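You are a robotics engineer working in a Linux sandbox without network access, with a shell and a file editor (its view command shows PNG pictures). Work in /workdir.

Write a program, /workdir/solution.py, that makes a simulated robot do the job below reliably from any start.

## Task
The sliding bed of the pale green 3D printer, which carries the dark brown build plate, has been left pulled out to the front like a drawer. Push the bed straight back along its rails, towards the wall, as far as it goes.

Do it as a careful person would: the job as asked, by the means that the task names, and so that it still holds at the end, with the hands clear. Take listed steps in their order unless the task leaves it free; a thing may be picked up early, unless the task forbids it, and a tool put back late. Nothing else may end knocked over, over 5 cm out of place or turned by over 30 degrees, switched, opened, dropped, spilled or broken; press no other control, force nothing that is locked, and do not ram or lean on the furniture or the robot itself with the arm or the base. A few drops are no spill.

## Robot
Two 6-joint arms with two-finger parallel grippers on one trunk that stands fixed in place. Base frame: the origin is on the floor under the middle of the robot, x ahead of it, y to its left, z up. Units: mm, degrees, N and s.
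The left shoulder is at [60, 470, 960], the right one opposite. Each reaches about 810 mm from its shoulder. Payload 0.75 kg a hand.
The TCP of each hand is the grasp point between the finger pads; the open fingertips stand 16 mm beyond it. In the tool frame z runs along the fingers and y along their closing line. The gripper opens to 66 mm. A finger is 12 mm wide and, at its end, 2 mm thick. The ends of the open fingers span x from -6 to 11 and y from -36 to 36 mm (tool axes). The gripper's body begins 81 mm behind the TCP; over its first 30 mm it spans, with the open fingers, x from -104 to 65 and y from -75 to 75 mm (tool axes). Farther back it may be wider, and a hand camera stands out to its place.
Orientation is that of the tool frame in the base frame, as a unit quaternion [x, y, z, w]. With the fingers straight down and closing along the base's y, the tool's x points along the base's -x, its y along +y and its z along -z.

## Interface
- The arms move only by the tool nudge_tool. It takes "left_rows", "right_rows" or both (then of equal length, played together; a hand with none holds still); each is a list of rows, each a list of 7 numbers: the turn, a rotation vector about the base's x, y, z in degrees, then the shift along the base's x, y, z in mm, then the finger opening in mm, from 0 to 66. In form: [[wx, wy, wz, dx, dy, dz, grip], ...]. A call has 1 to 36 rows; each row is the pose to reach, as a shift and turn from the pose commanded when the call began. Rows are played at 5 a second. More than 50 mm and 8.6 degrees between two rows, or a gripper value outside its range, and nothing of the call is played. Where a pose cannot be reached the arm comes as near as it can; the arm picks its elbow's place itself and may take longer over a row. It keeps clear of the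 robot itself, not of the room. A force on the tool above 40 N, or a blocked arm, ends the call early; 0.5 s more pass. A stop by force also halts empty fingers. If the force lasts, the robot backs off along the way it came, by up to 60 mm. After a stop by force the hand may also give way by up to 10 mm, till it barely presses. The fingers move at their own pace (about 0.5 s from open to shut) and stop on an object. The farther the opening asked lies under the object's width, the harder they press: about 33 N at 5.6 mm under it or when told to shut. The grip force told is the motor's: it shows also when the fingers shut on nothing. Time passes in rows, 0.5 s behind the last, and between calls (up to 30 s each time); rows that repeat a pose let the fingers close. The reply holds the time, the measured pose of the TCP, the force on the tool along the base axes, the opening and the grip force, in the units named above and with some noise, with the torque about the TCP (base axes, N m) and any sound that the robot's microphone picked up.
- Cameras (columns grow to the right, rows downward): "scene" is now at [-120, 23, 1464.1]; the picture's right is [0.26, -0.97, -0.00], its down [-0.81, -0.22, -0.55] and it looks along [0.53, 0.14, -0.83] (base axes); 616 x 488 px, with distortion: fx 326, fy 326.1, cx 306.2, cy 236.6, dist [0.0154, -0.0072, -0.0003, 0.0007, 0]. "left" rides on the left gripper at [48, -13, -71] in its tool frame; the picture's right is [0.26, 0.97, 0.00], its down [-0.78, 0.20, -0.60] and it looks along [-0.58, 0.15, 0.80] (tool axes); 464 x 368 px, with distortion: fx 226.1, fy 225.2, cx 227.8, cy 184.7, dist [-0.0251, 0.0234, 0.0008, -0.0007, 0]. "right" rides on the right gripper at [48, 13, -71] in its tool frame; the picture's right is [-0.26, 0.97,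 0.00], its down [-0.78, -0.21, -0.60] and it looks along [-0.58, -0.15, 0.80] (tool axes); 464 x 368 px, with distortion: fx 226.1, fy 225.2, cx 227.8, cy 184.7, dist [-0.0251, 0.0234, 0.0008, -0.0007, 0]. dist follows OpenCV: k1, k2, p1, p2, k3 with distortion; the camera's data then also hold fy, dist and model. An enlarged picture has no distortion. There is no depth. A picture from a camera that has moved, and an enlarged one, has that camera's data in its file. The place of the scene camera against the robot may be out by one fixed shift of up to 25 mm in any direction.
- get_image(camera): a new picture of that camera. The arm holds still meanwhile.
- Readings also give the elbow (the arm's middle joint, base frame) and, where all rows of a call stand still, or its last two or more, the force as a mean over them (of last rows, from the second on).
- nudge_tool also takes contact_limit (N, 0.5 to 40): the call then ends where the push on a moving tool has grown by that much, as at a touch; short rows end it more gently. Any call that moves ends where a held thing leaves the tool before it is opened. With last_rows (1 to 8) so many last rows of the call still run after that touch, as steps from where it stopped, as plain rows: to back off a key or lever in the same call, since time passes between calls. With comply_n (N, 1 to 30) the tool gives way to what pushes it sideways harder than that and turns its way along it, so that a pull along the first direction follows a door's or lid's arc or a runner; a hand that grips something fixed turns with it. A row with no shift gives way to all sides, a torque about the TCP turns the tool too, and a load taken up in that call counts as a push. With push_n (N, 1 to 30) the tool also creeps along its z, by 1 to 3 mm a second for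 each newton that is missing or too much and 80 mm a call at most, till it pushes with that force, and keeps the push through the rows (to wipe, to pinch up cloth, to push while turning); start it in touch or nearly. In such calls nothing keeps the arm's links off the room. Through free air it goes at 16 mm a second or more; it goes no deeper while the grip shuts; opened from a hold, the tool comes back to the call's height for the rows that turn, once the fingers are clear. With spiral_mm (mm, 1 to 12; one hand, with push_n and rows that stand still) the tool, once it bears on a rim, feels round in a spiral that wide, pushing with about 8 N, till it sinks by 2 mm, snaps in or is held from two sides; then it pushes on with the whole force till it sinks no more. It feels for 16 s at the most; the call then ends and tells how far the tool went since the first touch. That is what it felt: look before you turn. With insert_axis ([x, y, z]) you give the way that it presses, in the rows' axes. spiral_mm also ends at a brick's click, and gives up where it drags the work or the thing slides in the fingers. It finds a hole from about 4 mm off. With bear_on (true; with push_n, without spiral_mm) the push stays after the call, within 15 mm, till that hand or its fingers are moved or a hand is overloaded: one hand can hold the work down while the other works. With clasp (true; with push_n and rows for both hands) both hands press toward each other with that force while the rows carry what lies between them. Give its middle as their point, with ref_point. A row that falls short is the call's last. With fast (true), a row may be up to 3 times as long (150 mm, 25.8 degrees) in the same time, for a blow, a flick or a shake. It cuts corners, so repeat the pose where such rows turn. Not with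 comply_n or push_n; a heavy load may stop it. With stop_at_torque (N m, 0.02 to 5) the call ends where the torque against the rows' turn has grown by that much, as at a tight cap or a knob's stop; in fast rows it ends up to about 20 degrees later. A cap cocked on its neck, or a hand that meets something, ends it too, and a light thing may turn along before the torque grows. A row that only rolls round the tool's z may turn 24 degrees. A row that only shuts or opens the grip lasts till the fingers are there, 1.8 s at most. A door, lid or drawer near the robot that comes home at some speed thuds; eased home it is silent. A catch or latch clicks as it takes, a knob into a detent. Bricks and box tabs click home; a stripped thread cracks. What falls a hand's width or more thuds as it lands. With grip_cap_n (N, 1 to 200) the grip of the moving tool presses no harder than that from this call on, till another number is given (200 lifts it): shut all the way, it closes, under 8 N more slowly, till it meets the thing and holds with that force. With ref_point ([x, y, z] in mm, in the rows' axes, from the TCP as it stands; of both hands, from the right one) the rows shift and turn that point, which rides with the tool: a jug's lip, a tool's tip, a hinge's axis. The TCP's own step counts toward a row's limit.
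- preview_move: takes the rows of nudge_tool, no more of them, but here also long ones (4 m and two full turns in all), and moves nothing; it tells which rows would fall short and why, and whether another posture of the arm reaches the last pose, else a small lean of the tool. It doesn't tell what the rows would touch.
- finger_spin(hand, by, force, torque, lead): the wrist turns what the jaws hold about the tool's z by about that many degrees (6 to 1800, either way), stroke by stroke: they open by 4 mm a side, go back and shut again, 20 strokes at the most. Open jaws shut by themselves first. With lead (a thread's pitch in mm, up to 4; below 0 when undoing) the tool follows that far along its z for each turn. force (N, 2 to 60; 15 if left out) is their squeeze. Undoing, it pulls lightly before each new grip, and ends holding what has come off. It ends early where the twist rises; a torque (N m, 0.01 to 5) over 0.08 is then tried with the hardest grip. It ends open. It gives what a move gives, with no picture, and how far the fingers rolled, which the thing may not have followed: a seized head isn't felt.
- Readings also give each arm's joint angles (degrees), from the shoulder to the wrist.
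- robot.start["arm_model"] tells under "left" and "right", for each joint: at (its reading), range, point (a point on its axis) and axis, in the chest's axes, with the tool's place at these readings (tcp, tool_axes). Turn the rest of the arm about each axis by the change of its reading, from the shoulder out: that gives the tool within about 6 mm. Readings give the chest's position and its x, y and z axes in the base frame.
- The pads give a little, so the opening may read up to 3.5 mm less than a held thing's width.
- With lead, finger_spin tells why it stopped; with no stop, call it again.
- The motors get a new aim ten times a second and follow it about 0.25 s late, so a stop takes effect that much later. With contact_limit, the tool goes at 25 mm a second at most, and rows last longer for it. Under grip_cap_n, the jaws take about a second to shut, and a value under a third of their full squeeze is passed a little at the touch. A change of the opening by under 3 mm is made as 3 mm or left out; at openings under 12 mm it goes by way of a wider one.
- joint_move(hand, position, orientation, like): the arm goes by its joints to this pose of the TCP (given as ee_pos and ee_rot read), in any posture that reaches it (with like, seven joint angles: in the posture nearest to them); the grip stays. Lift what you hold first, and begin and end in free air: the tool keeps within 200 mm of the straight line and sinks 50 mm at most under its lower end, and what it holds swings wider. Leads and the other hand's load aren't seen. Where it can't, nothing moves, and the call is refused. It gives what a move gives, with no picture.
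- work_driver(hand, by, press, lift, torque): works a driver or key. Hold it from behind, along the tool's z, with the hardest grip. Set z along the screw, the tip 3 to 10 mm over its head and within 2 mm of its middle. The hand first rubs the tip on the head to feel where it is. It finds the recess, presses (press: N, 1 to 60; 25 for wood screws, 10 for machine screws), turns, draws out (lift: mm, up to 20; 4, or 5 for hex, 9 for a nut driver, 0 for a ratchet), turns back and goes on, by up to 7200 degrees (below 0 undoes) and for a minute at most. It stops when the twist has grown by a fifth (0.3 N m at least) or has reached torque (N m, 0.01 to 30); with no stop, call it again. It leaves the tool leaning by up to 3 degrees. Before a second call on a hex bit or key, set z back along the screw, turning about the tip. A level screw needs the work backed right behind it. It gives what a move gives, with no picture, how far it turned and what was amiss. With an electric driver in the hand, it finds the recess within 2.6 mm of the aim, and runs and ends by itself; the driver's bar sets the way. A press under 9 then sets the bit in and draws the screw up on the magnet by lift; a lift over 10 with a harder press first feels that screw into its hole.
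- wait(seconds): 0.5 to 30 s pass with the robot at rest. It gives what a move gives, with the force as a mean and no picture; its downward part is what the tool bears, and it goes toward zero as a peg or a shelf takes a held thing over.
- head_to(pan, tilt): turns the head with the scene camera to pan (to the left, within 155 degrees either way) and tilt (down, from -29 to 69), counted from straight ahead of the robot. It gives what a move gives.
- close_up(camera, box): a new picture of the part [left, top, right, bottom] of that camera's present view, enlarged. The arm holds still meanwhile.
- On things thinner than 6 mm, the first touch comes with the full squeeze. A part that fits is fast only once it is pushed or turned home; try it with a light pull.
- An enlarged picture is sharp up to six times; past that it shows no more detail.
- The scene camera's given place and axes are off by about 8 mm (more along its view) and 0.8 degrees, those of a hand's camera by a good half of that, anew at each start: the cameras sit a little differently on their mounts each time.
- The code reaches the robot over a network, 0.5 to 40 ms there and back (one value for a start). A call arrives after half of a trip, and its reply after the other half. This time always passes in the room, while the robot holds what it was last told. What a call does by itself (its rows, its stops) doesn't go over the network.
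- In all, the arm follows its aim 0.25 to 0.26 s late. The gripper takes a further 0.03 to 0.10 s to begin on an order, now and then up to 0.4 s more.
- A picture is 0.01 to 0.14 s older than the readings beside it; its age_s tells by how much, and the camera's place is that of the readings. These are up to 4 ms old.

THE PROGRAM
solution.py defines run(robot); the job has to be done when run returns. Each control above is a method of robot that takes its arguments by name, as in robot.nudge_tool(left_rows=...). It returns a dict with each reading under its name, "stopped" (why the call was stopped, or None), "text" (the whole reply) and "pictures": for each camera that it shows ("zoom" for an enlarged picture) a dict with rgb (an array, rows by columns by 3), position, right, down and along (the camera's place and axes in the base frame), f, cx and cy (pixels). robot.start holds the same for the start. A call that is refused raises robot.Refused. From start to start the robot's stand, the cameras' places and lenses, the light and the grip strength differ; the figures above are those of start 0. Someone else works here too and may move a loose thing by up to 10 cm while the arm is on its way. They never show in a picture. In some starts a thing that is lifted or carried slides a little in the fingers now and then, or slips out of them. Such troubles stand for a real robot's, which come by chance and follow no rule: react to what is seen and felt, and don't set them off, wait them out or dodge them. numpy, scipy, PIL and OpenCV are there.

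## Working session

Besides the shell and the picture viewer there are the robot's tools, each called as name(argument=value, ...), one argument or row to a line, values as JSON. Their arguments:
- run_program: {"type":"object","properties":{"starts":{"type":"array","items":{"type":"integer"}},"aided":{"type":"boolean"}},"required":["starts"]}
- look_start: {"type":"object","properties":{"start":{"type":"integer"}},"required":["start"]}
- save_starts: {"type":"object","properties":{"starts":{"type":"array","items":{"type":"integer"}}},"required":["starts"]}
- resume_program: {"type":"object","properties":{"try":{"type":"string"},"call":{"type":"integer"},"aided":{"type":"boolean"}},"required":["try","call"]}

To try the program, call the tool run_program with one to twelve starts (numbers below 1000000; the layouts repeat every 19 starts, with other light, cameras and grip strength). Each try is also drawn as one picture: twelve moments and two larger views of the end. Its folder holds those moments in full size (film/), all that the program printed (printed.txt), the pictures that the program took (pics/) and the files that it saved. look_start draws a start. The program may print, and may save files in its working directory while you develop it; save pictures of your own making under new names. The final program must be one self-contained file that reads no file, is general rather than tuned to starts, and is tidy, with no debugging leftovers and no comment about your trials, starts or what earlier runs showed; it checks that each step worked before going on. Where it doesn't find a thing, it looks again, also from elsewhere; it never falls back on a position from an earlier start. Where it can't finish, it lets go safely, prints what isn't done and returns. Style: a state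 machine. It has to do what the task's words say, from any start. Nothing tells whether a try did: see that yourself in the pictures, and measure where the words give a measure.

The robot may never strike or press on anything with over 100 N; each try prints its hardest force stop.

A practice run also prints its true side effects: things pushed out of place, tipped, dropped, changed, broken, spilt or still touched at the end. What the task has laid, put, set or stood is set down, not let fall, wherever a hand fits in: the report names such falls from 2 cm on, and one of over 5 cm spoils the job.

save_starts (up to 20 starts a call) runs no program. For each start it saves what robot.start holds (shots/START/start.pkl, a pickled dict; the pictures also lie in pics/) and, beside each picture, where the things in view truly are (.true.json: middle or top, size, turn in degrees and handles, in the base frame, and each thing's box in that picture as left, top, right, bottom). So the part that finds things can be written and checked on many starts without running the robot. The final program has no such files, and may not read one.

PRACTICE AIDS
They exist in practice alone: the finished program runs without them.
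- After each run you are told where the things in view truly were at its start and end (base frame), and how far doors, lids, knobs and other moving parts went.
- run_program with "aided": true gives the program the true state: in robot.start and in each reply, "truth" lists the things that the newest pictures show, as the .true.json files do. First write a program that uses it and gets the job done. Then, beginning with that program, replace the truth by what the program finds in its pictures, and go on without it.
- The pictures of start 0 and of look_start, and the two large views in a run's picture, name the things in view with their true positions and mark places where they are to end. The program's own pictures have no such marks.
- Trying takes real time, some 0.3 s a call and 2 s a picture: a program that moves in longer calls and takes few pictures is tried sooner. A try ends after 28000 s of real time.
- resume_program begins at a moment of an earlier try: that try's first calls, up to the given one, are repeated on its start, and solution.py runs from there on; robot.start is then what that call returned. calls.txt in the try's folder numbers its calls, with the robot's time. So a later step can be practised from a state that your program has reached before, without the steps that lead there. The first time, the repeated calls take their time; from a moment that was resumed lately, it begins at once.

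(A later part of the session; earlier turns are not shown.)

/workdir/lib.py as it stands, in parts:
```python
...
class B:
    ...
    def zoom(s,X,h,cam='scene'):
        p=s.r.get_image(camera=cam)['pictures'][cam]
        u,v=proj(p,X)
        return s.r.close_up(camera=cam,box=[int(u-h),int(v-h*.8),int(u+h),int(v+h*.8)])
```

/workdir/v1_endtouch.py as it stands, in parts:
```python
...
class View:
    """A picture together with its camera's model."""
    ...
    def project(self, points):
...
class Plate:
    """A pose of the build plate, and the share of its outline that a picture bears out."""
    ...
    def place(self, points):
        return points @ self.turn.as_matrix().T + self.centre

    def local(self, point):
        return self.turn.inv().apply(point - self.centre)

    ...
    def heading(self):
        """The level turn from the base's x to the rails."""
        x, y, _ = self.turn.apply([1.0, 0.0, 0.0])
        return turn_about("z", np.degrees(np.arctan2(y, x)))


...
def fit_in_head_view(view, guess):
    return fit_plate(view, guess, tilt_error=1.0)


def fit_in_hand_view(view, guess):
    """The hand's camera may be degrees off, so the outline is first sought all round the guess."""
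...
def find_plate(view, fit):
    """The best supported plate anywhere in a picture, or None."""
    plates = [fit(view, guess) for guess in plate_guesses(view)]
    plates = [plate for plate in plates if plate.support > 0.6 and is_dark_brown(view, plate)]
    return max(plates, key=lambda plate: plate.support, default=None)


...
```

run_program(
  starts=[10,4,9,12,13,14,16,17],
)

```text
start 10: the program ran to its end; ended at 80 s after 79 calls; force stops 0; side effects: none; picture: runs/011_start10/film.png
truly, at the start (base frame, mm): printer bed middle [415.0, 106.0, 836.0], slid to -50.0 (shut -50.0, open 160.0); printer park key middle [300.0, -112.0, 845.0], slid to -0.0 (shut 0.0, open 2.0); printer heat key middle [300.0, -92.0, 845.0], slid to -0.0 (shut 0.0, open 2.0); printer model key middle [300.0, -72.0, 845.0], slid to -0.0 (shut 0.0, open 2.0); printer print key middle [300.0, -52.0, 845.0], slid to -0.0 (shut 0.0, open 2.0); filament spool middle [435.0, -266.0, 951.0], turned -90.0 degrees; textured build plate middle [408.0, 105.0, 845.0], turned -90.0 degrees; filament offcut middle [300.0, -26.0, 819.0], turned -85.0 degrees; dryer tube middle [437.0, -179.0, 1184.0]; outer left roller middle [496.0, -214.0, 860.0], turned to -0.6 degrees (shut 0.0, open 360.0); printer power switch middle [470.0, -47.0, 794.0], turned to 14.0 degrees (shut -14.0, open 14.0); small zip bag middle [457.0, -111.0, 765.0], turned -90.0 degrees; print head middle [558.0, 51.0, 1120.0], slid to -0.0 (shut -180.0, open 75.0); left feeder spindle middle [490.0, -231.0, 1184.0], turned to -0.0 degrees (shut 0.0, open 360.0); dryer run key middle [373.0, -315.0, 816.0], slid to -0.0 (shut 0.0, open 2.0); printer gantry middle [599.0, 95.0, 1085.0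], slid to 200.0 (shut 0.0, open 210.0)
truly, at the end (base frame, mm): printer bed middle [625.0, 106.0, 836.0], slid to 159.5 (shut -50.0, open 160.0); dryer door middle [381.0, -392.0, 958.0], turned to 0.0 degrees (shut 0.0, open 92.0); printer park key middle [300.0, -112.0, 845.0], slid to -0.0 (shut 0.0, open 2.0); filament spool middle [435.0, -266.0, 951.0], turned -90.0 degrees; printer heat key middle [300.0, -92.0, 845.0], slid to -0.0 (shut 0.0, open 2.0); dryer tube middle [437.0, -179.0, 1184.0]; printer model key middle [300.0, -72.0, 845.0], slid to -0.0 (shut 0.0, open 2.0); printer print key middle [300.0, -52.0, 845.0], slid to -0.0 (shut 0.0, open 2.0); left unload key middle [402.0, -261.0, 1299.0], slid to -0.0 (shut 0.0, open 2.0); dryer run key middle [373.0, -315.0, 816.0], slid to -0.0 (shut 0.0, open 2.0); right unload key middle [402.0, -332.0, 1299.0], slid to -0.0 (shut 0.0, open 2.0); dryer plus key middle [373.0, -337.0, 816.0], slid to -0.0 (shut 0.0, open 2.0); dryer tube middle [434.0, -438.0, 1169.0]; dryer minus key middle [373.0, -359.0, 816.0], slid to -0.0 (shut 0.0, open 2.0); left feed key middle [402.0, -261.0, 1325.0], slid to -0.0 (shut 0.0, open 2.0); dryer stop key middle [373.0, -381.0, 816.0], slid to -0.0 (shut 0.0, open 2.0)
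truly, parts that move: printer bed slides from -50 (shut) to 160 (open) mm: -50 at the start, -50 to 160 on the way, 159.5 at the end; printer park key slides from 0 (shut) to 2 (open) mm: -0 at the start, -0 to -0 on the way, -0 at the end; printer heat key slides from 0 (shut) to 2 (open) mm: -0 at the start, -0 to -0 on the way, -0 at the end; printer model key slides from 0 (shut) to 2 (open) mm: -0 at the start, -0 to -0 on the way, -0 at the end; printer print key slides from 0 (shut) to 2 (open) mm: -0 at the start, -0 to -0 on the way, -0 at the end; outer left roller turns from 0 (shut) to 360 (open) degrees: -0.6 at the start, -0.6 to -0.6 on the way, -0.6 at the end; printer power switch turns from -14 (shut) to 14 (open) degrees: 14 at the start, 14 to 14 on the way, 14 at the end; print head slides from -180 (shut) to 75 (open) mm: -0 at the start, -0 to -0 on the way, -0 at the end
Done: the bed went 214 mm back to its end stop, and the hands are clear.

start 4: the program ran to its end; ended at 72 s after 69 calls; force stops 0; side effects: none; picture: runs/011_start4/film.png
truly, at the start (base frame, mm): printer bed middle [365.0, 56.0, 836.0], slid to -50.0 (shut -50.0, open 160.0); textured build plate middle [358.0, 55.0, 845.0], turned -90.0 degrees; printer heat key middle [250.0, -142.0, 845.0], slid to -0.0 (shut 0.0, open 2.0); printer park key middle [250.0, -162.0, 845.0], slid to -0.0 (shut 0.0, open 2.0); printer model key middle [250.0, -122.0, 845.0], slid to -0.0 (shut 0.0, open 2.0); printer print key middle [250.0, -102.0, 845.0], slid to -0.0 (shut 0.0, open 2.0); dryer tube middle [387.0, -229.0, 1184.0]; filament offcut middle [250.0, -76.0, 819.0], turned -85.0 degrees; filament spool middle [385.0, -316.0, 951.0],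 turned -90.0 degrees; print head middle [508.0, 1.0, 1120.0], slid to -0.0 (shut -180.0, open 75.0); printer gantry middle [549.0, 45.0, 1085.0], slid to 200.0 (shut 0.0, open 210.0); left feeder spindle middle [440.0, -281.0, 1184.0], turned to -0.0 degrees (shut 0.0, open 360.0); outer left roller middle [446.0, -264.0, 860.0], turned to -0.6 degrees (shut 0.0, open 360.0); printer power switch middle [420.0, -97.0, 794.0], turned to 14.0 degrees (shut -14.0, open 14.0); purge curl middle [480.0, 238.0, 782.0], turned -162.0 degrees; filament spool middle [493.0, -316.0, 951.0], turned -90.0 degrees
truly, at the end (base frame, mm): printer bed middle [575.0, 56.0, 836.0], slid to 159.7 (shut -50.0, open 160.0); printer park key middle [250.0, -162.0, 845.0], slid to -0.0 (shut 0.0, open 2.0); filament spool middle [385.0, -316.0, 951.0], turned -90.0 degrees; printer heat key middle [250.0, -142.0, 845.0], slid to -0.0 (shut 0.0, open 2.0); dryer tube middle [387.0, -229.0, 1184.0]; dryer door middle [331.0, -442.0, 958.0], turned to 0.0 degrees (shut 0.0, open 92.0); printer model key middle [250.0, -122.0, 845.0], slid to -0.0 (shut 0.0, open 2.0); printer print key middle [250.0, -102.0, 845.0], slid to -0.0 (shut 0.0, open 2.0); left unload key middle [352.0, -312.0, 1299.0], slid to -0.0 (shut 0.0, open 2.0); left feeder spindle middle [440.0, -281.0, 1184.0], turned to -0.0 degrees (shut 0.0, open 360.0); dryer run key middle [323.0, -365.0, 816.0], slid to -0.0 (shut 0.0, open 2.0); dryer plus key middle [323.0, -387.0, 816.0], slid to -0.0 (shut 0.0, open 2.0); right unload key middle [352.0, -383.0, 1299.0], slid to -0.0 (shut 0.0, open 2.0); left feed key middle [352.0, -312.0, 1325.0], slid to -0.0 (shut 0.0, open 2.0); dryer minus key middle [323.0, -409.0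, 816.0], slid to -0.0 (shut 0.0, open 2.0); dryer tube middle [384.0, -488.0, 1169.0]
truly, parts that move: printer bed slides from -50 (shut) to 160 (open) mm: -50 at the start, -50 to 160 on the way, 159.7 at the end; printer heat key slides from 0 (shut) to 2 (open) mm: -0 at the start, -0 to -0 on the way, -0 at the end; printer park key slides from 0 (shut) to 2 (open) mm: -0 at the start, -0 to -0 on the way, -0 at the end; printer model key slides from 0 (shut) to 2 (open) mm: -0 at the start, -0 to -0 on the way, -0 at the end; printer print key slides from 0 (shut) to 2 (open) mm: -0 at the start, -0 to -0 on the way, -0 at the end; print head slides from -180 (shut) to 75 (open) mm: -0 at the start, -0 to -0 on the way, -0 at the end; printer gantry slides from 0 (shut) to 210 (open) mm: 200 at the start, 200 to 200 on the way, 200 at the end; left feeder spindle turns from 0 (shut) to 360 (open) degrees: -0 at the start, -0 to -0 on the way, -0 at the end
Done: the bed went 210 mm back to its end stop, and the hands are clear.

start 9: the program ran to its end; ended at 81 s after 78 calls; force stops 0; side effects: none; picture: runs/011_start9/film.png
truly, at the start (base frame, mm): printer bed middle [365.0, 56.0, 836.0], slid to -50.0 (shut -50.0, open 160.0); dryer tube middle [393.0, -210.0, 1186.0]; filament spool middle [385.0, -316.0, 951.0], turned -90.0 degrees; textured build plate middle [358.0, 55.0, 845.0], turned -90.0 degrees; printer park key middle [250.0, -162.0, 845.0], slid to -0.0 (shut 0.0, open 2.0); printer heat key middle [250.0, -142.0, 845.0], slid to -0.0 (shut 0.0, open 2.0); printer model key middle [250.0, -122.0, 845.0], slid to -0.0 (shut 0.0, open 2.0); print head middle [508.0, 1.0, 1119.0], slid to -0.0 (shut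 -180.0, open 75.0); printer gantry middle [549.0, 45.0, 1085.0], slid to 200.0 (shut 0.0, open 210.0); dryer tube middle [495.0, -242.0, 1196.0]; feed tube middle [425.0, -147.0, 1283.0]; left unload key middle [352.0, -283.0, 1302.0], slid to -0.0 (shut 0.0, open 2.0); outer left roller middle [446.0, -264.0, 860.0], turned to -0.6 degrees (shut 0.0, open 360.0); filament feeder middle [440.0, -329.0, 1230.0], turned -92.0 degrees; feed tube middle [434.0, -64.0, 1289.0]; left feed key middle [352.0, -281.0, 1328.0], slid to -0.0 (shut 0.0, open 2.0)
truly, at the end (base frame, mm): printer bed middle [575.0, 56.0, 836.0], slid to 159.7 (shut -50.0, open 160.0); printer park key middle [250.0, -162.0, 845.0], slid to -0.0 (shut 0.0, open 2.0); printer heat key middle [250.0, -142.0, 845.0], slid to -0.0 (shut 0.0, open 2.0); filament spool middle [385.0, -316.0, 951.0], turned -90.0 degrees; dryer tube middle [389.0, -219.0, 1183.0]; printer model key middle [250.0, -122.0, 845.0], slid to -0.0 (shut 0.0, open 2.0); dryer door middle [331.0, -442.0, 958.0], turned to 0.0 degrees (shut 0.0, open 92.0); printer print key middle [250.0, -102.0, 845.0], slid to -0.0 (shut 0.0, open 2.0); left unload key middle [352.0, -294.0, 1299.0], slid to -0.0 (shut 0.0, open 2.0); right unload key middle [343.0, -364.0, 1299.0], slid to -0.0 (shut 0.0, open 2.0); dryer run key middle [323.0, -365.0, 816.0], slid to -0.0 (shut 0.0, open 2.0); left feeder spindle middle [443.0, -275.0, 1184.0], turned to 0.0 degrees (shut 0.0, open 360.0); dryer plus key middle [323.0, -387.0, 816.0], slid to -0.0 (shut 0.0, open 2.0); left feed key middle [352.0, -294.0, 1325.0], slid to -0.0 (shut 0.0, open 2.0); right feed key middle [343.0, -364.0, 1325.0], slid to -0.0 (shut 0.0, open 2.0); dryer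 tube middle [381.0, -483.0, 1170.0]
truly, parts that move: printer bed slides from -50 (shut) to 160 (open) mm: -50 at the start, -50 to 160 on the way, 159.7 at the end; printer park key slides from 0 (shut) to 2 (open) mm: -0 at the start, -0 to -0 on the way, -0 at the end; printer heat key slides from 0 (shut) to 2 (open) mm: -0 at the start, -0 to -0 on the way, -0 at the end; printer model key slides from 0 (shut) to 2 (open) mm: -0 at the start, -0 to -0 on the way, -0 at the end; print head slides from -180 (shut) to 75 (open) mm: -0 at the start, -0 to -0 on the way, -0 at the end; printer gantry slides from 0 (shut) to 210 (open) mm: 200 at the start, 199.9 to 200 on the way, 199.9 at the end; left unload key slides from 0 (shut) to 2 (open) mm: -0 at the start, -0 to -0 on the way, -0 at the end; outer left roller turns from 0 (shut) to 360 (open) degrees: -0.6 at the start, -0.6 to -0.6 on the way, -0.6 at the end
Done: the bed went 210 mm back to its end stop, and the hands are clear.

start 12: the program ran to its end; ended at 113 s after 107 calls; force stops 0; side effects: none; picture: runs/011_start12/film.png
truly, at the start (base frame, mm): printer bed middle [415.0, 106.0, 836.0], slid to -50.0 (shut -50.0, open 160.0); printer model key middle [300.0, -73.0, 845.0], slid to -0.0 (shut 0.0, open 2.0); printer heat key middle [300.0, -93.0, 845.0], slid to -0.0 (shut 0.0, open 2.0); printer print key middle [300.0, -53.0, 845.0], slid to -0.0 (shut 0.0, open 2.0); printer park key middle [300.0, -113.0, 845.0], slid to -0.0 (shut 0.0, open 2.0); dryer tube middle [437.0, -179.0, 1184.0]; textured build plate middle [408.0, 105.0, 845.0], turned -90.0 degrees; filament spool middle [435.0, -266.0, 951.0], turned -90.0 degrees; left feeder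 spindle middle [490.0, -231.0, 1184.0], turned to -0.0 degrees (shut 0.0, open 360.0); print head middle [558.0, 51.0, 1120.0], slid to -0.0 (shut -180.0, open 75.0); feed tube middle [477.0, -112.0, 1287.0]; outer left roller middle [496.0, -214.0, 860.0], turned to -0.6 degrees (shut 0.0, open 360.0); printer power switch middle [470.0, -48.0, 794.0], turned to 14.0 degrees (shut -14.0, open 14.0); printer gantry middle [599.0, 95.0, 1085.0], slid to 200.0 (shut 0.0, open 210.0); dryer tube middle [543.0, -203.0, 1195.0]; small zip bag middle [457.0, -111.0, 765.0], turned -90.0 degrees
truly, at the end (base frame, mm): printer bed middle [625.0, 106.0, 836.0], slid to 159.7 (shut -50.0, open 160.0); dryer door middle [381.0, -393.0, 958.0], turned to 0.0 degrees (shut 0.0, open 92.0); printer park key middle [300.0, -113.0, 845.0], slid to -0.0 (shut 0.0, open 2.0); printer heat key middle [300.0, -93.0, 845.0], slid to -0.0 (shut 0.0, open 2.0); filament spool middle [435.0, -266.0, 951.0], turned -90.0 degrees; printer model key middle [300.0, -73.0, 845.0], slid to -0.0 (shut 0.0, open 2.0); dryer tube middle [437.0, -179.0, 1184.0]; printer print key middle [300.0, -53.0, 845.0], slid to -0.0 (shut 0.0, open 2.0); dryer run key middle [373.0, -315.0, 816.0], slid to -0.0 (shut 0.0, open 2.0); left unload key middle [402.0, -262.0, 1299.0], slid to -0.0 (shut 0.0, open 2.0); dryer plus key middle [373.0, -337.0, 816.0], slid to -0.0 (shut 0.0, open 2.0); right unload key middle [402.0, -333.0, 1299.0], slid to -0.0 (shut 0.0, open 2.0); dryer minus key middle [373.0, -359.0, 816.0], slid to -0.0 (shut 0.0, open 2.0); dryer tube middle [433.0, -438.0, 1169.0]; dryer stop key middle [373.0, -381.0, 816.0], slid to -0.0 (shut 0.0, open 2.0); end nippers handle middle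 [300.0, -396.0, 766.0], turned to -0.0 degrees (shut 0.0, open 28.0)
truly, parts that move: printer bed slides from -50 (shut) to 160 (open) mm: -50 at the start, -50 to 160 on the way, 159.7 at the end; printer model key slides from 0 (shut) to 2 (open) mm: -0 at the start, -0 to -0 on the way, -0 at the end; printer heat key slides from 0 (shut) to 2 (open) mm: -0 at the start, -0 to -0 on the way, -0 at the end; printer print key slides from 0 (shut) to 2 (open) mm: -0 at the start, -0 to -0 on the way, -0 at the end; printer park key slides from 0 (shut) to 2 (open) mm: -0 at the start, -0 to -0 on the way, -0 at the end; left feeder spindle turns from 0 (shut) to 360 (open) degrees: -0 at the start, -0 to -0 on the way, -0 at the end; print head slides from -180 (shut) to 75 (open) mm: -0 at the start, -0 to -0 on the way, -0 at the end; outer left roller turns from 0 (shut) to 360 (open) degrees: -0.6 at the start, -0.6 to -0.6 on the way, -0.6 at the end
VERIFY: the bed has gone only 193 mm of 210 mm
The bed stopped twice at 193 mm of its 210 mm stroke. It was not forced farther, and the hands are clear.

start 13: the program ran to its end; ended at 78 s after 76 calls; force stops 0; side effects: none; picture: runs/011_start13/film.png
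truly, at the start (base frame, mm): printer bed middle [365.0, 56.0, 836.0], slid to -50.0 (shut -50.0, open 160.0); textured build plate middle [358.0, 55.0, 845.0], turned -90.0 degrees; dryer tube middle [389.0, -200.0, 1185.0]; print head middle [508.0, 1.0, 1119.0], slid to -0.0 (shut -180.0, open 75.0); printer gantry middle [549.0, 45.0, 1085.0], slid to 200.0 (shut 0.0, open 210.0); filament spool middle [385.0, -316.0, 951.0], turned -90.0 degrees; printer park key middle [250.0, -162.0, 845.0], slid to -0.0 (shut 0.0, open 2.0); printer heat key middle [250.0, -142.0, 845.0], slid to -0.0 (shut 0.0, open 2.0); printer model key middle [250.0, -122.0, 845.0], slid to -0.0 (shut 0.0, open 2.0); printer print key middle [250.0, -102.0, 845.0], slid to -0.0 (shut 0.0, open 2.0); feed tube middle [429.0, -152.0, 1285.0]; left unload key middle [348.0, -262.0, 1299.0], slid to -0.0 (shut 0.0, open 2.0); dryer tube middle [496.0, -246.0, 1195.0]; filament feeder middle [423.0, -323.0, 1222.0], turned -107.0 degrees; left feed key middle [348.0, -262.0, 1325.0], slid to -0.0 (shut 0.0, open 2.0); right feeder spindle middle [402.0, -386.0, 1184.0], turned to 0.0 degrees (shut 0.0, open 360.0)
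truly, at the end (base frame, mm): printer bed middle [575.0, 56.0, 836.0], slid to 159.9 (shut -50.0, open 160.0); printer park key middle [250.0, -162.0, 845.0], slid to -0.0 (shut 0.0, open 2.0); printer heat key middle [250.0, -142.0, 845.0], slid to -0.0 (shut 0.0, open 2.0); filament spool middle [385.0, -316.0, 951.0], turned -90.0 degrees; printer model key middle [250.0, -122.0, 845.0], slid to -0.0 (shut 0.0, open 2.0); dryer door middle [331.0, -442.0, 958.0], turned to 0.0 degrees (shut 0.0, open 92.0); dryer tube middle [391.0, -202.0, 1179.0]; printer print key middle [250.0, -102.0, 845.0], slid to -0.0 (shut 0.0, open 2.0); right unload key middle [327.0, -330.0, 1299.0], slid to -0.0 (shut 0.0, open 2.0); left unload key middle [348.0, -263.0, 1299.0], slid to -0.0 (shut 0.0, open 2.0); right feeder spindle middle [402.0, -386.0, 1184.0], turned to 0.0 degrees (shut 0.0, open 360.0); right feed key middle [327.0, -330.0, 1325.0], slid to -0.0 (shut 0.0, open 2.0); dryer run key middle [323.0, -365.0, 816.0], slid to -0.0 (shut 0.0, open 2.0); left feeder spindle middle [441.0, -260.0, 1184.0], turned to 0.0 degrees (shut 0.0, open 360.0); left feed key middle [348.0, -263.0, 1325.0], slid to -0.0 (shut 0.0, open 2.0); filament feeder middle [423.0, -323.0, 1222.0], turned -107.0 degrees
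truly, parts that move: printer bed slides from -50 (shut) to 160 (open) mm: -50 at the start, -50 to 160 on the way, 159.9 at the end; print head slides from -180 (shut) to 75 (open) mm: -0 at the start, -0 to -0 on the way, -0 at the end; printer gantry slides from 0 (shut) to 210 (open) mm: 200 at the start, 200 to 200 on the way, 200 at the end; printer park key slides from 0 (shut) to 2 (open) mm: -0 at the start, -0 to -0 on the way, -0 at the end; printer heat key slides from 0 (shut) to 2 (open) mm: -0 at the start, -0 to -0 on the way, -0 at the end; printer model key slides from 0 (shut) to 2 (open) mm: -0 at the start, -0 to -0 on the way, -0 at the end; printer print key slides from 0 (shut) to 2 (open) mm: -0 at the start, -0 to -0 on the way, -0 at the end; left unload key slides from 0 (shut) to 2 (open) mm: -0 at the start, -0 to -0 on the way, -0 at the end
Done: the bed went 210 mm back to its end stop, and the hands are clear.

start 14: the program ran to its end; ended at 76 s after 71 calls; force stops 0; side effects: none; picture: runs/011_start14/film.png
truly, at the start (base frame, mm): printer bed middle [415.0, 106.0, 836.0], slid to -50.0 (shut -50.0, open 160.0); textured build plate middle [408.0, 105.0, 845.0], turned -90.0 degrees; printer park key middle [300.0, -113.0, 845.0], slid to -0.0 (shut 0.0, open 2.0); filament spool middle [435.0, -266.0, 951.0], turned -90.0 degrees; printer heat key middle [300.0, -93.0, 845.0], slid to -0.0 (shut 0.0, open 2.0); printer model key middle [300.0, -73.0, 845.0], slid to -0.0 (shut 0.0, open 2.0); printer print key middle [300.0, -53.0, 845.0], slid to -0.0 (shut 0.0, open 2.0); dryer tube middle [437.0, -179.0, 1184.0]; outer left roller middle [496.0, -214.0, 860.0], turned to -0.6 degrees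 (shut 0.0, open 360.0); left feeder spindle middle [490.0, -231.0, 1184.0], turned to -0.0 degrees (shut 0.0, open 360.0); filament spool middle [543.0, -266.0, 951.0], turned -90.0 degrees; dryer door middle [381.0, -393.0, 958.0], turned to 0.0 degrees (shut 0.0, open 92.0); dryer run key middle [373.0, -315.0, 816.0], slid to -0.0 (shut 0.0, open 2.0); print head middle [558.0, 51.0, 1120.0], slid to -0.0 (shut -180.0, open 75.0); dryer tube middle [543.0, -203.0, 1195.0]; small zip bag middle [457.0, -111.0, 765.0], turned -90.0 degrees
truly, at the end (base frame, mm): printer bed middle [624.0, 106.0, 836.0], slid to 159.0 (shut -50.0, open 160.0); dryer door middle [381.0, -393.0, 958.0], turned to 0.0 degrees (shut 0.0, open 92.0); printer park key middle [300.0, -113.0, 845.0], slid to -0.0 (shut 0.0, open 2.0); printer heat key middle [300.0, -93.0, 845.0], slid to -0.0 (shut 0.0, open 2.0); filament spool middle [435.0, -266.0, 951.0], turned -90.0 degrees; dryer tube middle [437.0, -179.0, 1184.0]; printer model key middle [300.0, -73.0, 845.0], slid to -0.0 (shut 0.0, open 2.0); printer print key middle [300.0, -53.0, 845.0], slid to -0.0 (shut 0.0, open 2.0); dryer run key middle [373.0, -315.0, 816.0], slid to -0.0 (shut 0.0, open 2.0); left unload key middle [402.0, -262.0, 1299.0], slid to -0.0 (shut 0.0, open 2.0); dryer plus key middle [373.0, -337.0, 816.0], slid to -0.0 (shut 0.0, open 2.0); right unload key middle [402.0, -333.0, 1299.0], slid to -0.0 (shut 0.0, open 2.0); dryer minus key middle [373.0, -359.0, 816.0], slid to -0.0 (shut 0.0, open 2.0); dryer tube middle [433.0, -438.0, 1169.0]; dryer stop key middle [373.0, -381.0, 816.0], slid to -0.0 (shut 0.0, open 2.0); left feed key middle [402.0, -262.0, 1325.0], slid to -0.0 (shut 0.0, open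 2.0)
truly, parts that move: printer bed slides from -50 (shut) to 160 (open) mm: -50 at the start, -50 to 160 on the way, 159 at the end; printer park key slides from 0 (shut) to 2 (open) mm: -0 at the start, -0 to -0 on the way, -0 at the end; printer heat key slides from 0 (shut) to 2 (open) mm: -0 at the start, -0 to -0 on the way, -0 at the end; printer model key slides from 0 (shut) to 2 (open) mm: -0 at the start, -0 to -0 on the way, -0 at the end; printer print key slides from 0 (shut) to 2 (open) mm: -0 at the start, -0 to -0 on the way, -0 at the end; outer left roller turns from 0 (shut) to 360 (open) degrees: -0.6 at the start, -0.6 to -0.6 on the way, -0.6 at the end; left feeder spindle turns from 0 (shut) to 360 (open) degrees: -0 at the start, -0 to -0 on the way, -0 at the end; dryer door turns from 0 (shut) to 92 (open) degrees: 0 at the start, 0 to 0 on the way, 0 at the end
Done: the bed went 212 mm back to its end stop, and the hands are clear.

start 16: the program ran to its end; ended at 78 s after 76 calls; force stops 0; side effects: none; picture: runs/011_start16/film.png
truly, at the start (base frame, mm): printer bed middle [415.0, 106.0, 836.0], slid to -50.0 (shut -50.0, open 160.0); dryer tube middle [437.0, -179.0, 1184.0]; filament spool middle [435.0, -266.0, 951.0], turned -90.0 degrees; printer park key middle [300.0, -112.0, 845.0], slid to -0.0 (shut 0.0, open 2.0); printer heat key middle [300.0, -92.0, 845.0], slid to -0.0 (shut 0.0, open 2.0); printer model key middle [300.0, -72.0, 845.0], slid to -0.0 (shut 0.0, open 2.0); printer print key middle [300.0, -52.0, 845.0], slid to -0.0 (shut 0.0, open 2.0); dryer tube middle [543.0, -203.0, 1195.0]; left unload key middle [402.0, -262.0, 1299.0], slid to -0.0 (shut 0.0, open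 2.0); dryer door middle [381.0, -392.0, 958.0], turned to 0.0 degrees (shut 0.0, open 92.0); textured build plate middle [408.0, 105.0, 845.0], turned -90.0 degrees; filament feeder middle [491.0, -297.0, 1222.0], turned -90.0 degrees; feed tube middle [477.0, -112.0, 1287.0]; filament spool middle [543.0, -266.0, 951.0], turned -90.0 degrees; outer left roller middle [496.0, -214.0, 860.0], turned to -0.6 degrees (shut 0.0, open 360.0); left feed key middle [402.0, -262.0, 1325.0], slid to -0.0 (shut 0.0, open 2.0)
truly, at the end (base frame, mm): printer bed middle [625.0, 106.0, 836.0], slid to 159.7 (shut -50.0, open 160.0); dryer door middle [381.0, -392.0, 958.0], turned to 0.0 degrees (shut 0.0, open 92.0); printer park key middle [300.0, -112.0, 845.0], slid to -0.0 (shut 0.0, open 2.0); filament spool middle [435.0, -266.0, 951.0], turned -90.0 degrees; printer heat key middle [300.0, -92.0, 845.0], slid to -0.0 (shut 0.0, open 2.0); dryer tube middle [437.0, -179.0, 1184.0]; printer model key middle [300.0, -72.0, 845.0], slid to -0.0 (shut 0.0, open 2.0); printer print key middle [300.0, -52.0, 845.0], slid to -0.0 (shut 0.0, open 2.0); left unload key middle [402.0, -262.0, 1299.0], slid to -0.0 (shut 0.0, open 2.0); dryer run key middle [373.0, -315.0, 816.0], slid to -0.0 (shut 0.0, open 2.0); dryer plus key middle [373.0, -337.0, 816.0], slid to -0.0 (shut 0.0, open 2.0); right unload key middle [402.0, -333.0, 1299.0], slid to -0.0 (shut 0.0, open 2.0); dryer tube middle [434.0, -438.0, 1169.0]; dryer minus key middle [373.0, -359.0, 816.0], slid to -0.0 (shut 0.0, open 2.0); left feed key middle [402.0, -262.0, 1325.0], slid to -0.0 (shut 0.0, open 2.0); dryer stop key middle [373.0, -381.0, 816.0], slid to -0.0 (shut 0.0, open 2.0)
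truly, parts that move: printer bed slides from -50 (shut) to 160 (open) mm: -50 at the start, -50 to 160 on the way, 159.7 at the end; printer park key slides from 0 (shut) to 2 (open) mm: -0 at the start, -0 to -0 on the way, -0 at the end; printer heat key slides from 0 (shut) to 2 (open) mm: -0 at the start, -0 to -0 on the way, -0 at the end; printer model key slides from 0 (shut) to 2 (open) mm: -0 at the start, -0 to -0 on the way, -0 at the end; printer print key slides from 0 (shut) to 2 (open) mm: -0 at the start, -0 to -0 on the way, -0 at the end; left unload key slides from 0 (shut) to 2 (open) mm: -0 at the start, -0 to -0 on the way, -0 at the end; dryer door turns from 0 (shut) to 92 (open) degrees: 0 at the start, 0 to 0 on the way, 0 at the end; outer left roller turns from 0 (shut) to 360 (open) degrees: -0.6 at the start, -0.6 to -0.6 on the way, -0.6 at the end
Done: the bed went 212 mm back to its end stop, and the hands are clear.

start 17: the program ran to its end; ended at 74 s after 70 calls; force stops 0; side effects: none; picture: runs/011_start17/film.png
truly, at the start (base frame, mm): printer bed middle [365.0, 56.0, 836.0], slid to -50.0 (shut -50.0, open 160.0); dryer tube middle [393.0, -205.0, 1193.0]; left feeder spindle middle [445.0, -263.0, 1184.0], turned to 0.0 degrees (shut 0.0, open 360.0); filament feeder middle [429.0, -327.0, 1222.0], turned -105.0 degrees; left feed key middle [352.0, -269.0, 1325.0], slid to -0.0 (shut 0.0, open 2.0); filament spool middle [385.0, -316.0, 951.0], turned -90.0 degrees; right unload key middle [333.0, -338.0, 1299.0], slid to -0.0 (shut 0.0, open 2.0); right feeder spindle middle [411.0, -390.0, 1184.0], turned to 0.0 degrees (shut 0.0, open 360.0); dryer tube middle [498.0, -247.0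, 1195.0]; feed tube middle [431.0, -153.0, 1285.0]; textured build plate middle [358.0, 55.0, 845.0], turned -90.0 degrees; print head middle [508.0, 1.0, 1120.0], slid to -0.0 (shut -180.0, open 75.0); feed tube middle [443.0, -72.0, 1294.0]; dryer tube middle [379.0, -475.0, 1172.0]; dryer door middle [331.0, -443.0, 958.0], turned to 0.0 degrees (shut 0.0, open 92.0); printer park key middle [250.0, -163.0, 845.0], slid to -0.0 (shut 0.0, open 2.0)
truly, at the end (base frame, mm): printer bed middle [575.0, 56.0, 836.0], slid to 159.9 (shut -50.0, open 160.0); printer park key middle [250.0, -163.0, 845.0], slid to -0.0 (shut 0.0, open 2.0); printer heat key middle [250.0, -143.0, 845.0], slid to -0.0 (shut 0.0, open 2.0); printer model key middle [250.0, -123.0, 845.0], slid to -0.0 (shut 0.0, open 2.0); filament spool middle [385.0, -316.0, 951.0], turned -90.0 degrees; dryer tube middle [392.0, -205.0, 1180.0]; dryer door middle [331.0, -443.0, 958.0], turned to 0.0 degrees (shut 0.0, open 92.0); printer print key middle [250.0, -103.0, 845.0], slid to -0.0 (shut 0.0, open 2.0); left unload key middle [352.0, -269.0, 1299.0], slid to -0.0 (shut 0.0, open 2.0); right feeder spindle middle [411.0, -390.0, 1184.0], turned to 0.0 degrees (shut 0.0, open 360.0); dryer run key middle [323.0, -365.0, 816.0], slid to -0.0 (shut 0.0, open 2.0); left feeder spindle middle [445.0, -263.0, 1184.0], turned to 0.0 degrees (shut 0.0, open 360.0); left feed key middle [352.0, -269.0, 1325.0], slid to -0.0 (shut 0.0, open 2.0); dryer plus key middle [323.0, -387.0, 816.0], slid to -0.0 (shut 0.0, open 2.0); dryer tube middle [379.0, -475.0, 1172.0]; filament feeder middle [429.0, -327.0, 1222.0], turned -105.0 degrees
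truly, parts that move: printer bed slides from -50 (shut) to 160 (open) mm: -50 at the start, -50 to 160 on the way, 159.9 at the end; left feeder spindle turns from 0 (shut) to 360 (open) degrees: 0 at the start, 0 to 0 on the way, 0 at the end; left feed key slides from 0 (shut) to 2 (open) mm: -0 at the start, -0 to -0 on the way, -0 at the end; right unload key slides from 0 (shut) to 2 (open) mm: -0 at the start, -0 to -0 on the way, -0 at the end; right feeder spindle turns from 0 (shut) to 360 (open) degrees: 0 at the start, 0 to 0 on the way, 0 at the end; print head slides from -180 (shut) to 75 (open) mm: -0 at the start, -0 to -0 on the way, -0 at the end; dryer door turns from 0 (shut) to 92 (open) degrees: 0 at the start, 0 to 0 on the way, 0 at the end; printer park key slides from 0 (shut) to 2 (open) mm: -0 at the start, -0 to -0 on the way, -0 at the end
Done: the bed went 210 mm back to its end stop, and the hands are clear.
```

```bash
cd /workdir && for s in 10 4 9 12 13 14 16 17; do echo == $s; f=$(find runs/011_start$s -name dbg.txt); grep -E "sight" $f | cut -c1-130; grep -B1 END $f | cut -c1-100;  done; ls runs/011_start12/pics
```

```text
== 10
DBG sight [262.9   9.6 847. ] 0.79 [-3.6  2.4  0.4]
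DBG sight [263.8   8.3 849.1] 0.73 [-3.1  3.   1.1]
DBG 234.5 218.9 15.6 [ 0.  -3.5 -3.5] [-0. -3.  9.] [-24.5  22.5  -0.5] True
END first 854.1 last 854.2 diff 0.0 true depth 17.5 [870.6 866.7 864.  860.9 859.1 858.2 855.9 854.1
== 4
DBG sight [233.2 -21.9 831. ] 0.81 [1.1 2.8 2.3]
DBG sight [233.1 -21.6 831.7] 0.74 [1.3 2.8 2.7]
DBG 219.5 205.7 13.8 [ 0.  -2.6  1.6] [ 0.  -2.3  6.5] [-21.2  22.8   2.9] True
END first 845.5 last 844.8 diff -0.7 true depth 11.7 [863.3 860.5 857.9 855.5 853.5 850.4 848.8 845.
== 9
DBG sight [223.5 -35.2 847.8] 0.87 [ 2.4 -2.5 -1.9]
DBG sight [223.  -34.2 847.7] 0.82 [ 2.3 -2.6 -2.3]
DBG 224.5 209.1 15.4 [ 0.  -3.1 -2. ] [ 0.  -0.6 -2. ] [-20.2  20.6   4.5] True
END first 838.2 last 844.8 diff 6.6 true depth 22.7 [855.6 852.7 849.8 846.9 845.  844.9 844.8]
== 12
DBG sight [272.2  13.4 831.2] 0.72 [-2.6 -1.   1.2]
DBG sight [285.2  10.8 832.8] 0.56 [-2.2  0.5  1.7]
DBG sight [271.6  14.3 829.6] 0.71 [-2.6 -1.3  1.2]
DBG sight [486.8  13.3 833.5] 0.7 [-2.6 -1.3  0.5]
DBG sight [486.5  12.6 833.9] 0.57 [-2.4 -1.3  0.7]
DBG 219.5 205.7 13.8 [-0.  -2.8 -2.9] [ 0.  -3.1  1.1] [-22.   19.2   5. ] True
END first 846.5 last 853.4 diff 6.9 true depth 23.8 [862.  859.6 856.3 854.1 853.5 853.4]
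--
DBG 14.5 -7.9 22.4 [-0.  -4.  -6.4] [0.  0.1 3. ] [-30.1  23.7   4.3] True
END first 846.5 last 853.5 diff 7.0 true depth 27.4 [862.1 859.6 856.5 853.7 853.7 853.5]
== 13
DBG sight [222.2 -20.9 833.3] 0.75 [ 0.7  0.8 -2.2]
DBG sight [223.8 -23.5 836.5] 0.75 [ 1.2  1.1 -1.7]
DBG 232.0 214.9 17.1 [ 0.  -2.8 -3.4] [ 0.  -0.8  4.5] [-21.7  17.2  -0.1] True
END first 846.3 last 846.7 diff 0.4 true depth 17.8 [864.5 860.8 858.9 856.9 855.4 851.  849.1 847.6
== 14
DBG sight [286.3  12.9 846.7] 0.68 [ 1.9 -0.5 -0.8]
DBG sight [282.7  19.1 839.4] 0.77 [ 1.4 -1.9 -1.6]
DBG sight [283.5  21.3 836.2] 0.73 [ 1.2 -2.2 -1.6]
DBG 212.0 197.6 14.4 [ 0.  -2.1 -3. ] [0.  0.1 1.1] [-25.7  20.7   4.3] True
END first 842.1 last 848.0 diff 5.9 true depth 22.9 [859.2 856.4 854.5 851.9 848.8 847.9 847.9 848. 
== 16
DBG sight [265.2  18.2 844.9] 0.76 [-2.6  0.2  1.7]
DBG sight [266.1  15.7 848.3] 0.73 [-2.2  0.8  2.1]
DBG 229.5 216.4 13.1 [ 0.  -3.  -2.2] [ 0.  -3.3  1.2] [-22.8  19.2   5.3] True
END first 850.7 last 853.5 diff 2.8 true depth 19.1 [868.2 865.8 862.7 860.3 857.9 855.6 853.4 853.3
== 17
DBG sight [226.  -24.8 839.3] 0.82 [ 0.6 -1.6  0.8]
DBG sight [225.7 -24.7 840.1] 0.79 [ 0.6 -1.6  0.5]
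DBG 219.5 204.4 15.1 [-0.  -2.6 -2.5] [ 0.  -1.4  0.5] [-17.5  19.    3.3] True
END first 844.1 last 850.5 diff 6.3 true depth 22.8 [859.8 857.5 855.2 852.8 850.6 850.2 850.5]
000_left.json
000_left.png
000_right.json
000_right.png
000_scene.json
000_scene.png
008_scene.json
008_scene.png
009_zoom.json
009_zoom.png
012_left.json
012_left.png
016_left.json
016_left.png
019_left.json
019_left.png
077_scene.json
077_scene.png
078_zoom.json
078_zoom.png
081_scene.json
081_scene.png
082_zoom.json
082_zoom.png
085_left.json
085_left.png
089_left.json
089_left.png
123_scene.json
123_scene.png
124_zoom.json
124_zoom.png
```

```bash
cd /workdir && cat runs/011_start12/pics/009_zoom.json | head -c 600; cat > chk.py <<'E'
import sys,json,numpy as np,cv2,importlib
from PIL import Image
S=importlib.import_module(sys.argv[1])
def load(p):
    d=json.load(open(p+'.json')); d['rgb']=np.array(Image.open(p+'.png').convert('RGB')); return S.View(d)
def draw(v,pl):
    im=v.rgb.copy()
    for p in v.project(pl.place(S.OUTLINE)): cv2.circle(im,tuple(int(round(a)) for a in p),1,(255,0,0),-1)
    return im
if __name__=='__main__':
    run=sys.argv[2]; ims=[]
    for a,b in zip(sys.argv[3::2],sys.argv[4::2]):
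        v=load(f'runs/{run}/pics/{a}_scene'); pl=S.find_plate(v,S.fit_in_head_view)
        z=load(f'runs/{run}/pics/{b}_zoom'); pz=S.fit_in_head_view(z,pl)
        print(pl.centre.round(1),round(pl.support,2),np.degrees(pl.turn.as_rotvec()).round(1),'|',pz.centre.round(1),round(pz.support,2),np.degrees(pz.turn.as_rotvec()).round(1))
        ims.append(draw(z,pz))
    cv2.imwrite('chk.png',np.hstack(ims)[:,:,::-1])
E
python chk.py v1_clean 011_start12 008 009 077 078
```

```text
{"position": [-110.6, 8.3, 1471.3], "right": [0.0863, -0.9963, 0.0], "down": [-0.7864, -0.0681, -0.614], "along": [0.6117, 0.053, -0.7893], "f": 1217.9, "cx": 427.7, "cy": 281.2, "age_s": 0.024}[409.7 119.3 845.5] 0.84 [ 0.4 -0.3 -0.1] | [407.3 117.3 848.1] 0.84 [ 0.4 -0.6 -0.2]
[612.1 118.8 846.8] 0.74 [ 0.1 -1.5 -0.7] | [600.5 117.8 856.6] 0.69 [ 0.8 -1.3  0.1]
```

View /workdir/chk.png

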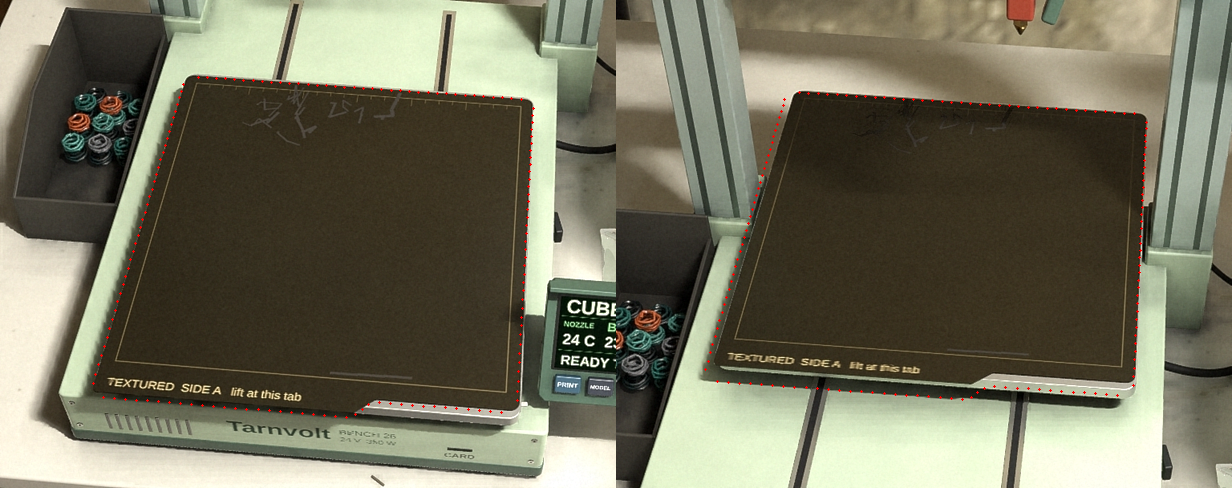

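```bash
cd /workdir && cat > evalv.py <<'E'
import sys,json,glob,os,re,numpy as np,cv2,importlib
from PIL import Image
from multiprocessing import Pool
from scipy.spatial.transform import Rotation as R
S=importlib.import_module(sys.argv[1])
def raw(p):
    d=json.load(open(p+'.json')); d['rgb']=np.array(Image.open(p+'.png').convert('RGB')); return d
def load(p): return S.View(raw(p))
def draw(v,pl):
    im=v.rgb.copy()
    for p in v.project(pl.place(S.OUTLINE)): cv2.circle(im,tuple(int(round(a)) for a in p),1,(255,0,0),-1)
    return im
OFF=np.array([48,-13,-71.0])
def one(run):
    names=sorted(f[:-4] for f in glob.glob(run+'/pics/*.png') if not os.path.basename(f).startswith('000'))
    sc=[n for n in names if n.endswith('scene')]; zo=[n for n in names if n.endswith('zoom')]
    out=[]; pls=[]
    for a,b in list(zip(sc,zo))[:2]:
        v=load(a); pl=S.find_plate(v,S.fit_in_head_view)
        if pl is None: return run+' NOT FOUND '+a
        z=load(b); pz=S.fit_in_head_view(z,pl); pls.append((pl,pz))
    t=lambda i:(pls[1][i].centre-pls[0][i].centre).round(1)
    s=f"{run[5:]:12s} wide {t(0)} {pls[0][0].support:.2f} {pls[1][0].support:.2f} zoom {t(1)} {pls[0][1].support:.2f} {pls[1][1].support:.2f} |"
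    hs=[n for n in names if n.endswith('left') and n<sc[1]][:3]; lips=[]
    for i,n in enumerate(hs):
        v=load(n); seen=S.fit_in_hand_view(v,S.Plate(pls[0][1].centre,pls[0][1].heading))
        tip=v.position+np.array([48,13,-87.0])
        lips.append(tip+pls[0][1].heading.apply(S.LIP-seen.local(tip)))
        s+=f" {(lips[-1]-(lips[0] if i else 0)).round(0).astype(int)} {seen.support:.2f}"
        cv2.imwrite(f'/tmp/h_{run[5:]}_{i}.png',draw(v,seen)[:,:,::-1])
    return s
runs={}
for r in sorted(glob.glob('runs/*')):
    n=int(r[5:8])
    if n>=8 and n!=10 and glob.glob(r+'/pics/*zoom.png'): runs.setdefault(r.split('start')[1],r)
with Pool(min(8,os.cpu_count())) as p:
    for s in p.map(one,runs.values()): print(s)
E
nproc; time python evalv.py v1_clean
```

```text
2
008_start0   wide [212.9   2.4  -3.3] 0.95 0.83 zoom [209.8   2.   -2.2] 0.95 0.71 | [212  17 844] 0.78 [ 2 -2  3] 0.73
008_start1   wide [213.3  -0.3   2.1] 0.91 0.80 zoom [ 2.097e+02 -2.000e-01  3.800e+00] 0.97 0.77 | [215 -41 843] 0.82 [ 0 -1  2] 0.76
008_start5   wide [214.5   0.4  -0.4] 0.89 0.82 zoom [211.9   0.4  -0.6] 0.94 0.77 | [276  17 834] 0.75 [ 0 -2  3] 0.72
009_start10  wide [201.9   3.4   2.7] 0.85 0.76 zoom [212.1   3.4  -0.9] 0.86 0.83 | [263  10 847] 0.79 [ 1 -1  2] 0.73
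009_start11  wide [214.5  -0.6  -3.6] 0.85 0.75 zoom [210.6  -0.8  -0.7] 0.89 0.73 | [221 -29 840] 0.78 [1 0 1] 0.74
009_start4   wide [ 2.121e+02  4.600e+00 -1.000e-01] 1.00 0.88 zoom [ 2.102e+02  4.400e+00 -2.000e-01] 0.99 0.84 | [233 -22 831] 0.79 [0 0 1] 0.74
009_start7   wide [212.5  -1.7  -0.7] 0.95 0.77 zoom [209.9  -1.6  -0.4] 0.97 0.75 | [231 -23 838] 0.77 [ 2 -3  2] 0.79
009_start8   wide [212.2  -0.6   2.5] 0.91 0.75 zoom [211.2  -0.3   0.7] 0.95 0.87 | [264  19 850] 0.80 [ 2 -1  2] 0.79
009_start9   wide [212.9   0.8   0.4] 0.99 0.80 zoom [210.4   0.8   1. ] 0.99 0.87 | [224 -35 848] 0.87 [0 1 0] 0.83
011_start12  wide [202.3  -0.5   1.3] 0.84 0.74 zoom [193.2   0.6   8.6] 0.84 0.69 | [272  13 831] 0.72 [-1  2 -2] 0.70 [ 0  1 -1] 0.71
011_start13  wide [212.9   2.7  -0.4] 0.93 0.87 zoom [210.    2.5   0.4] 0.97 0.77 | [222 -21 833] 0.75 [ 2 -3  3] 0.75
011_start14  wide [ 2.136e+02  2.700e+00 -2.000e-01] 0.88 0.79 zoom [ 2.115e+02  2.400e+00 -2.000e-01] 0.94 0.75 | [284  18 840] 0.74 [-1  1  0] 0.77 [ 0  3 -4] 0.73
011_start16  wide [213.7   0.7   0.5] 0.83 0.71 zoom [211.6   0.4  -0.6] 0.90 0.71 | [265  18 845] 0.76 [ 1 -2  3] 0.73
011_start17  wide [ 2.119e+02  2.000e-01 -1.600e+00] 0.92 0.73 zoom [ 2.102e+02  1.000e-01 -1.400e+00] 0.86 0.75 | [226 -25 839] 0.83 [0 0 1] 0.79
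real	0m12.655s
user	0m19.841s
sys	0m1.712s
```

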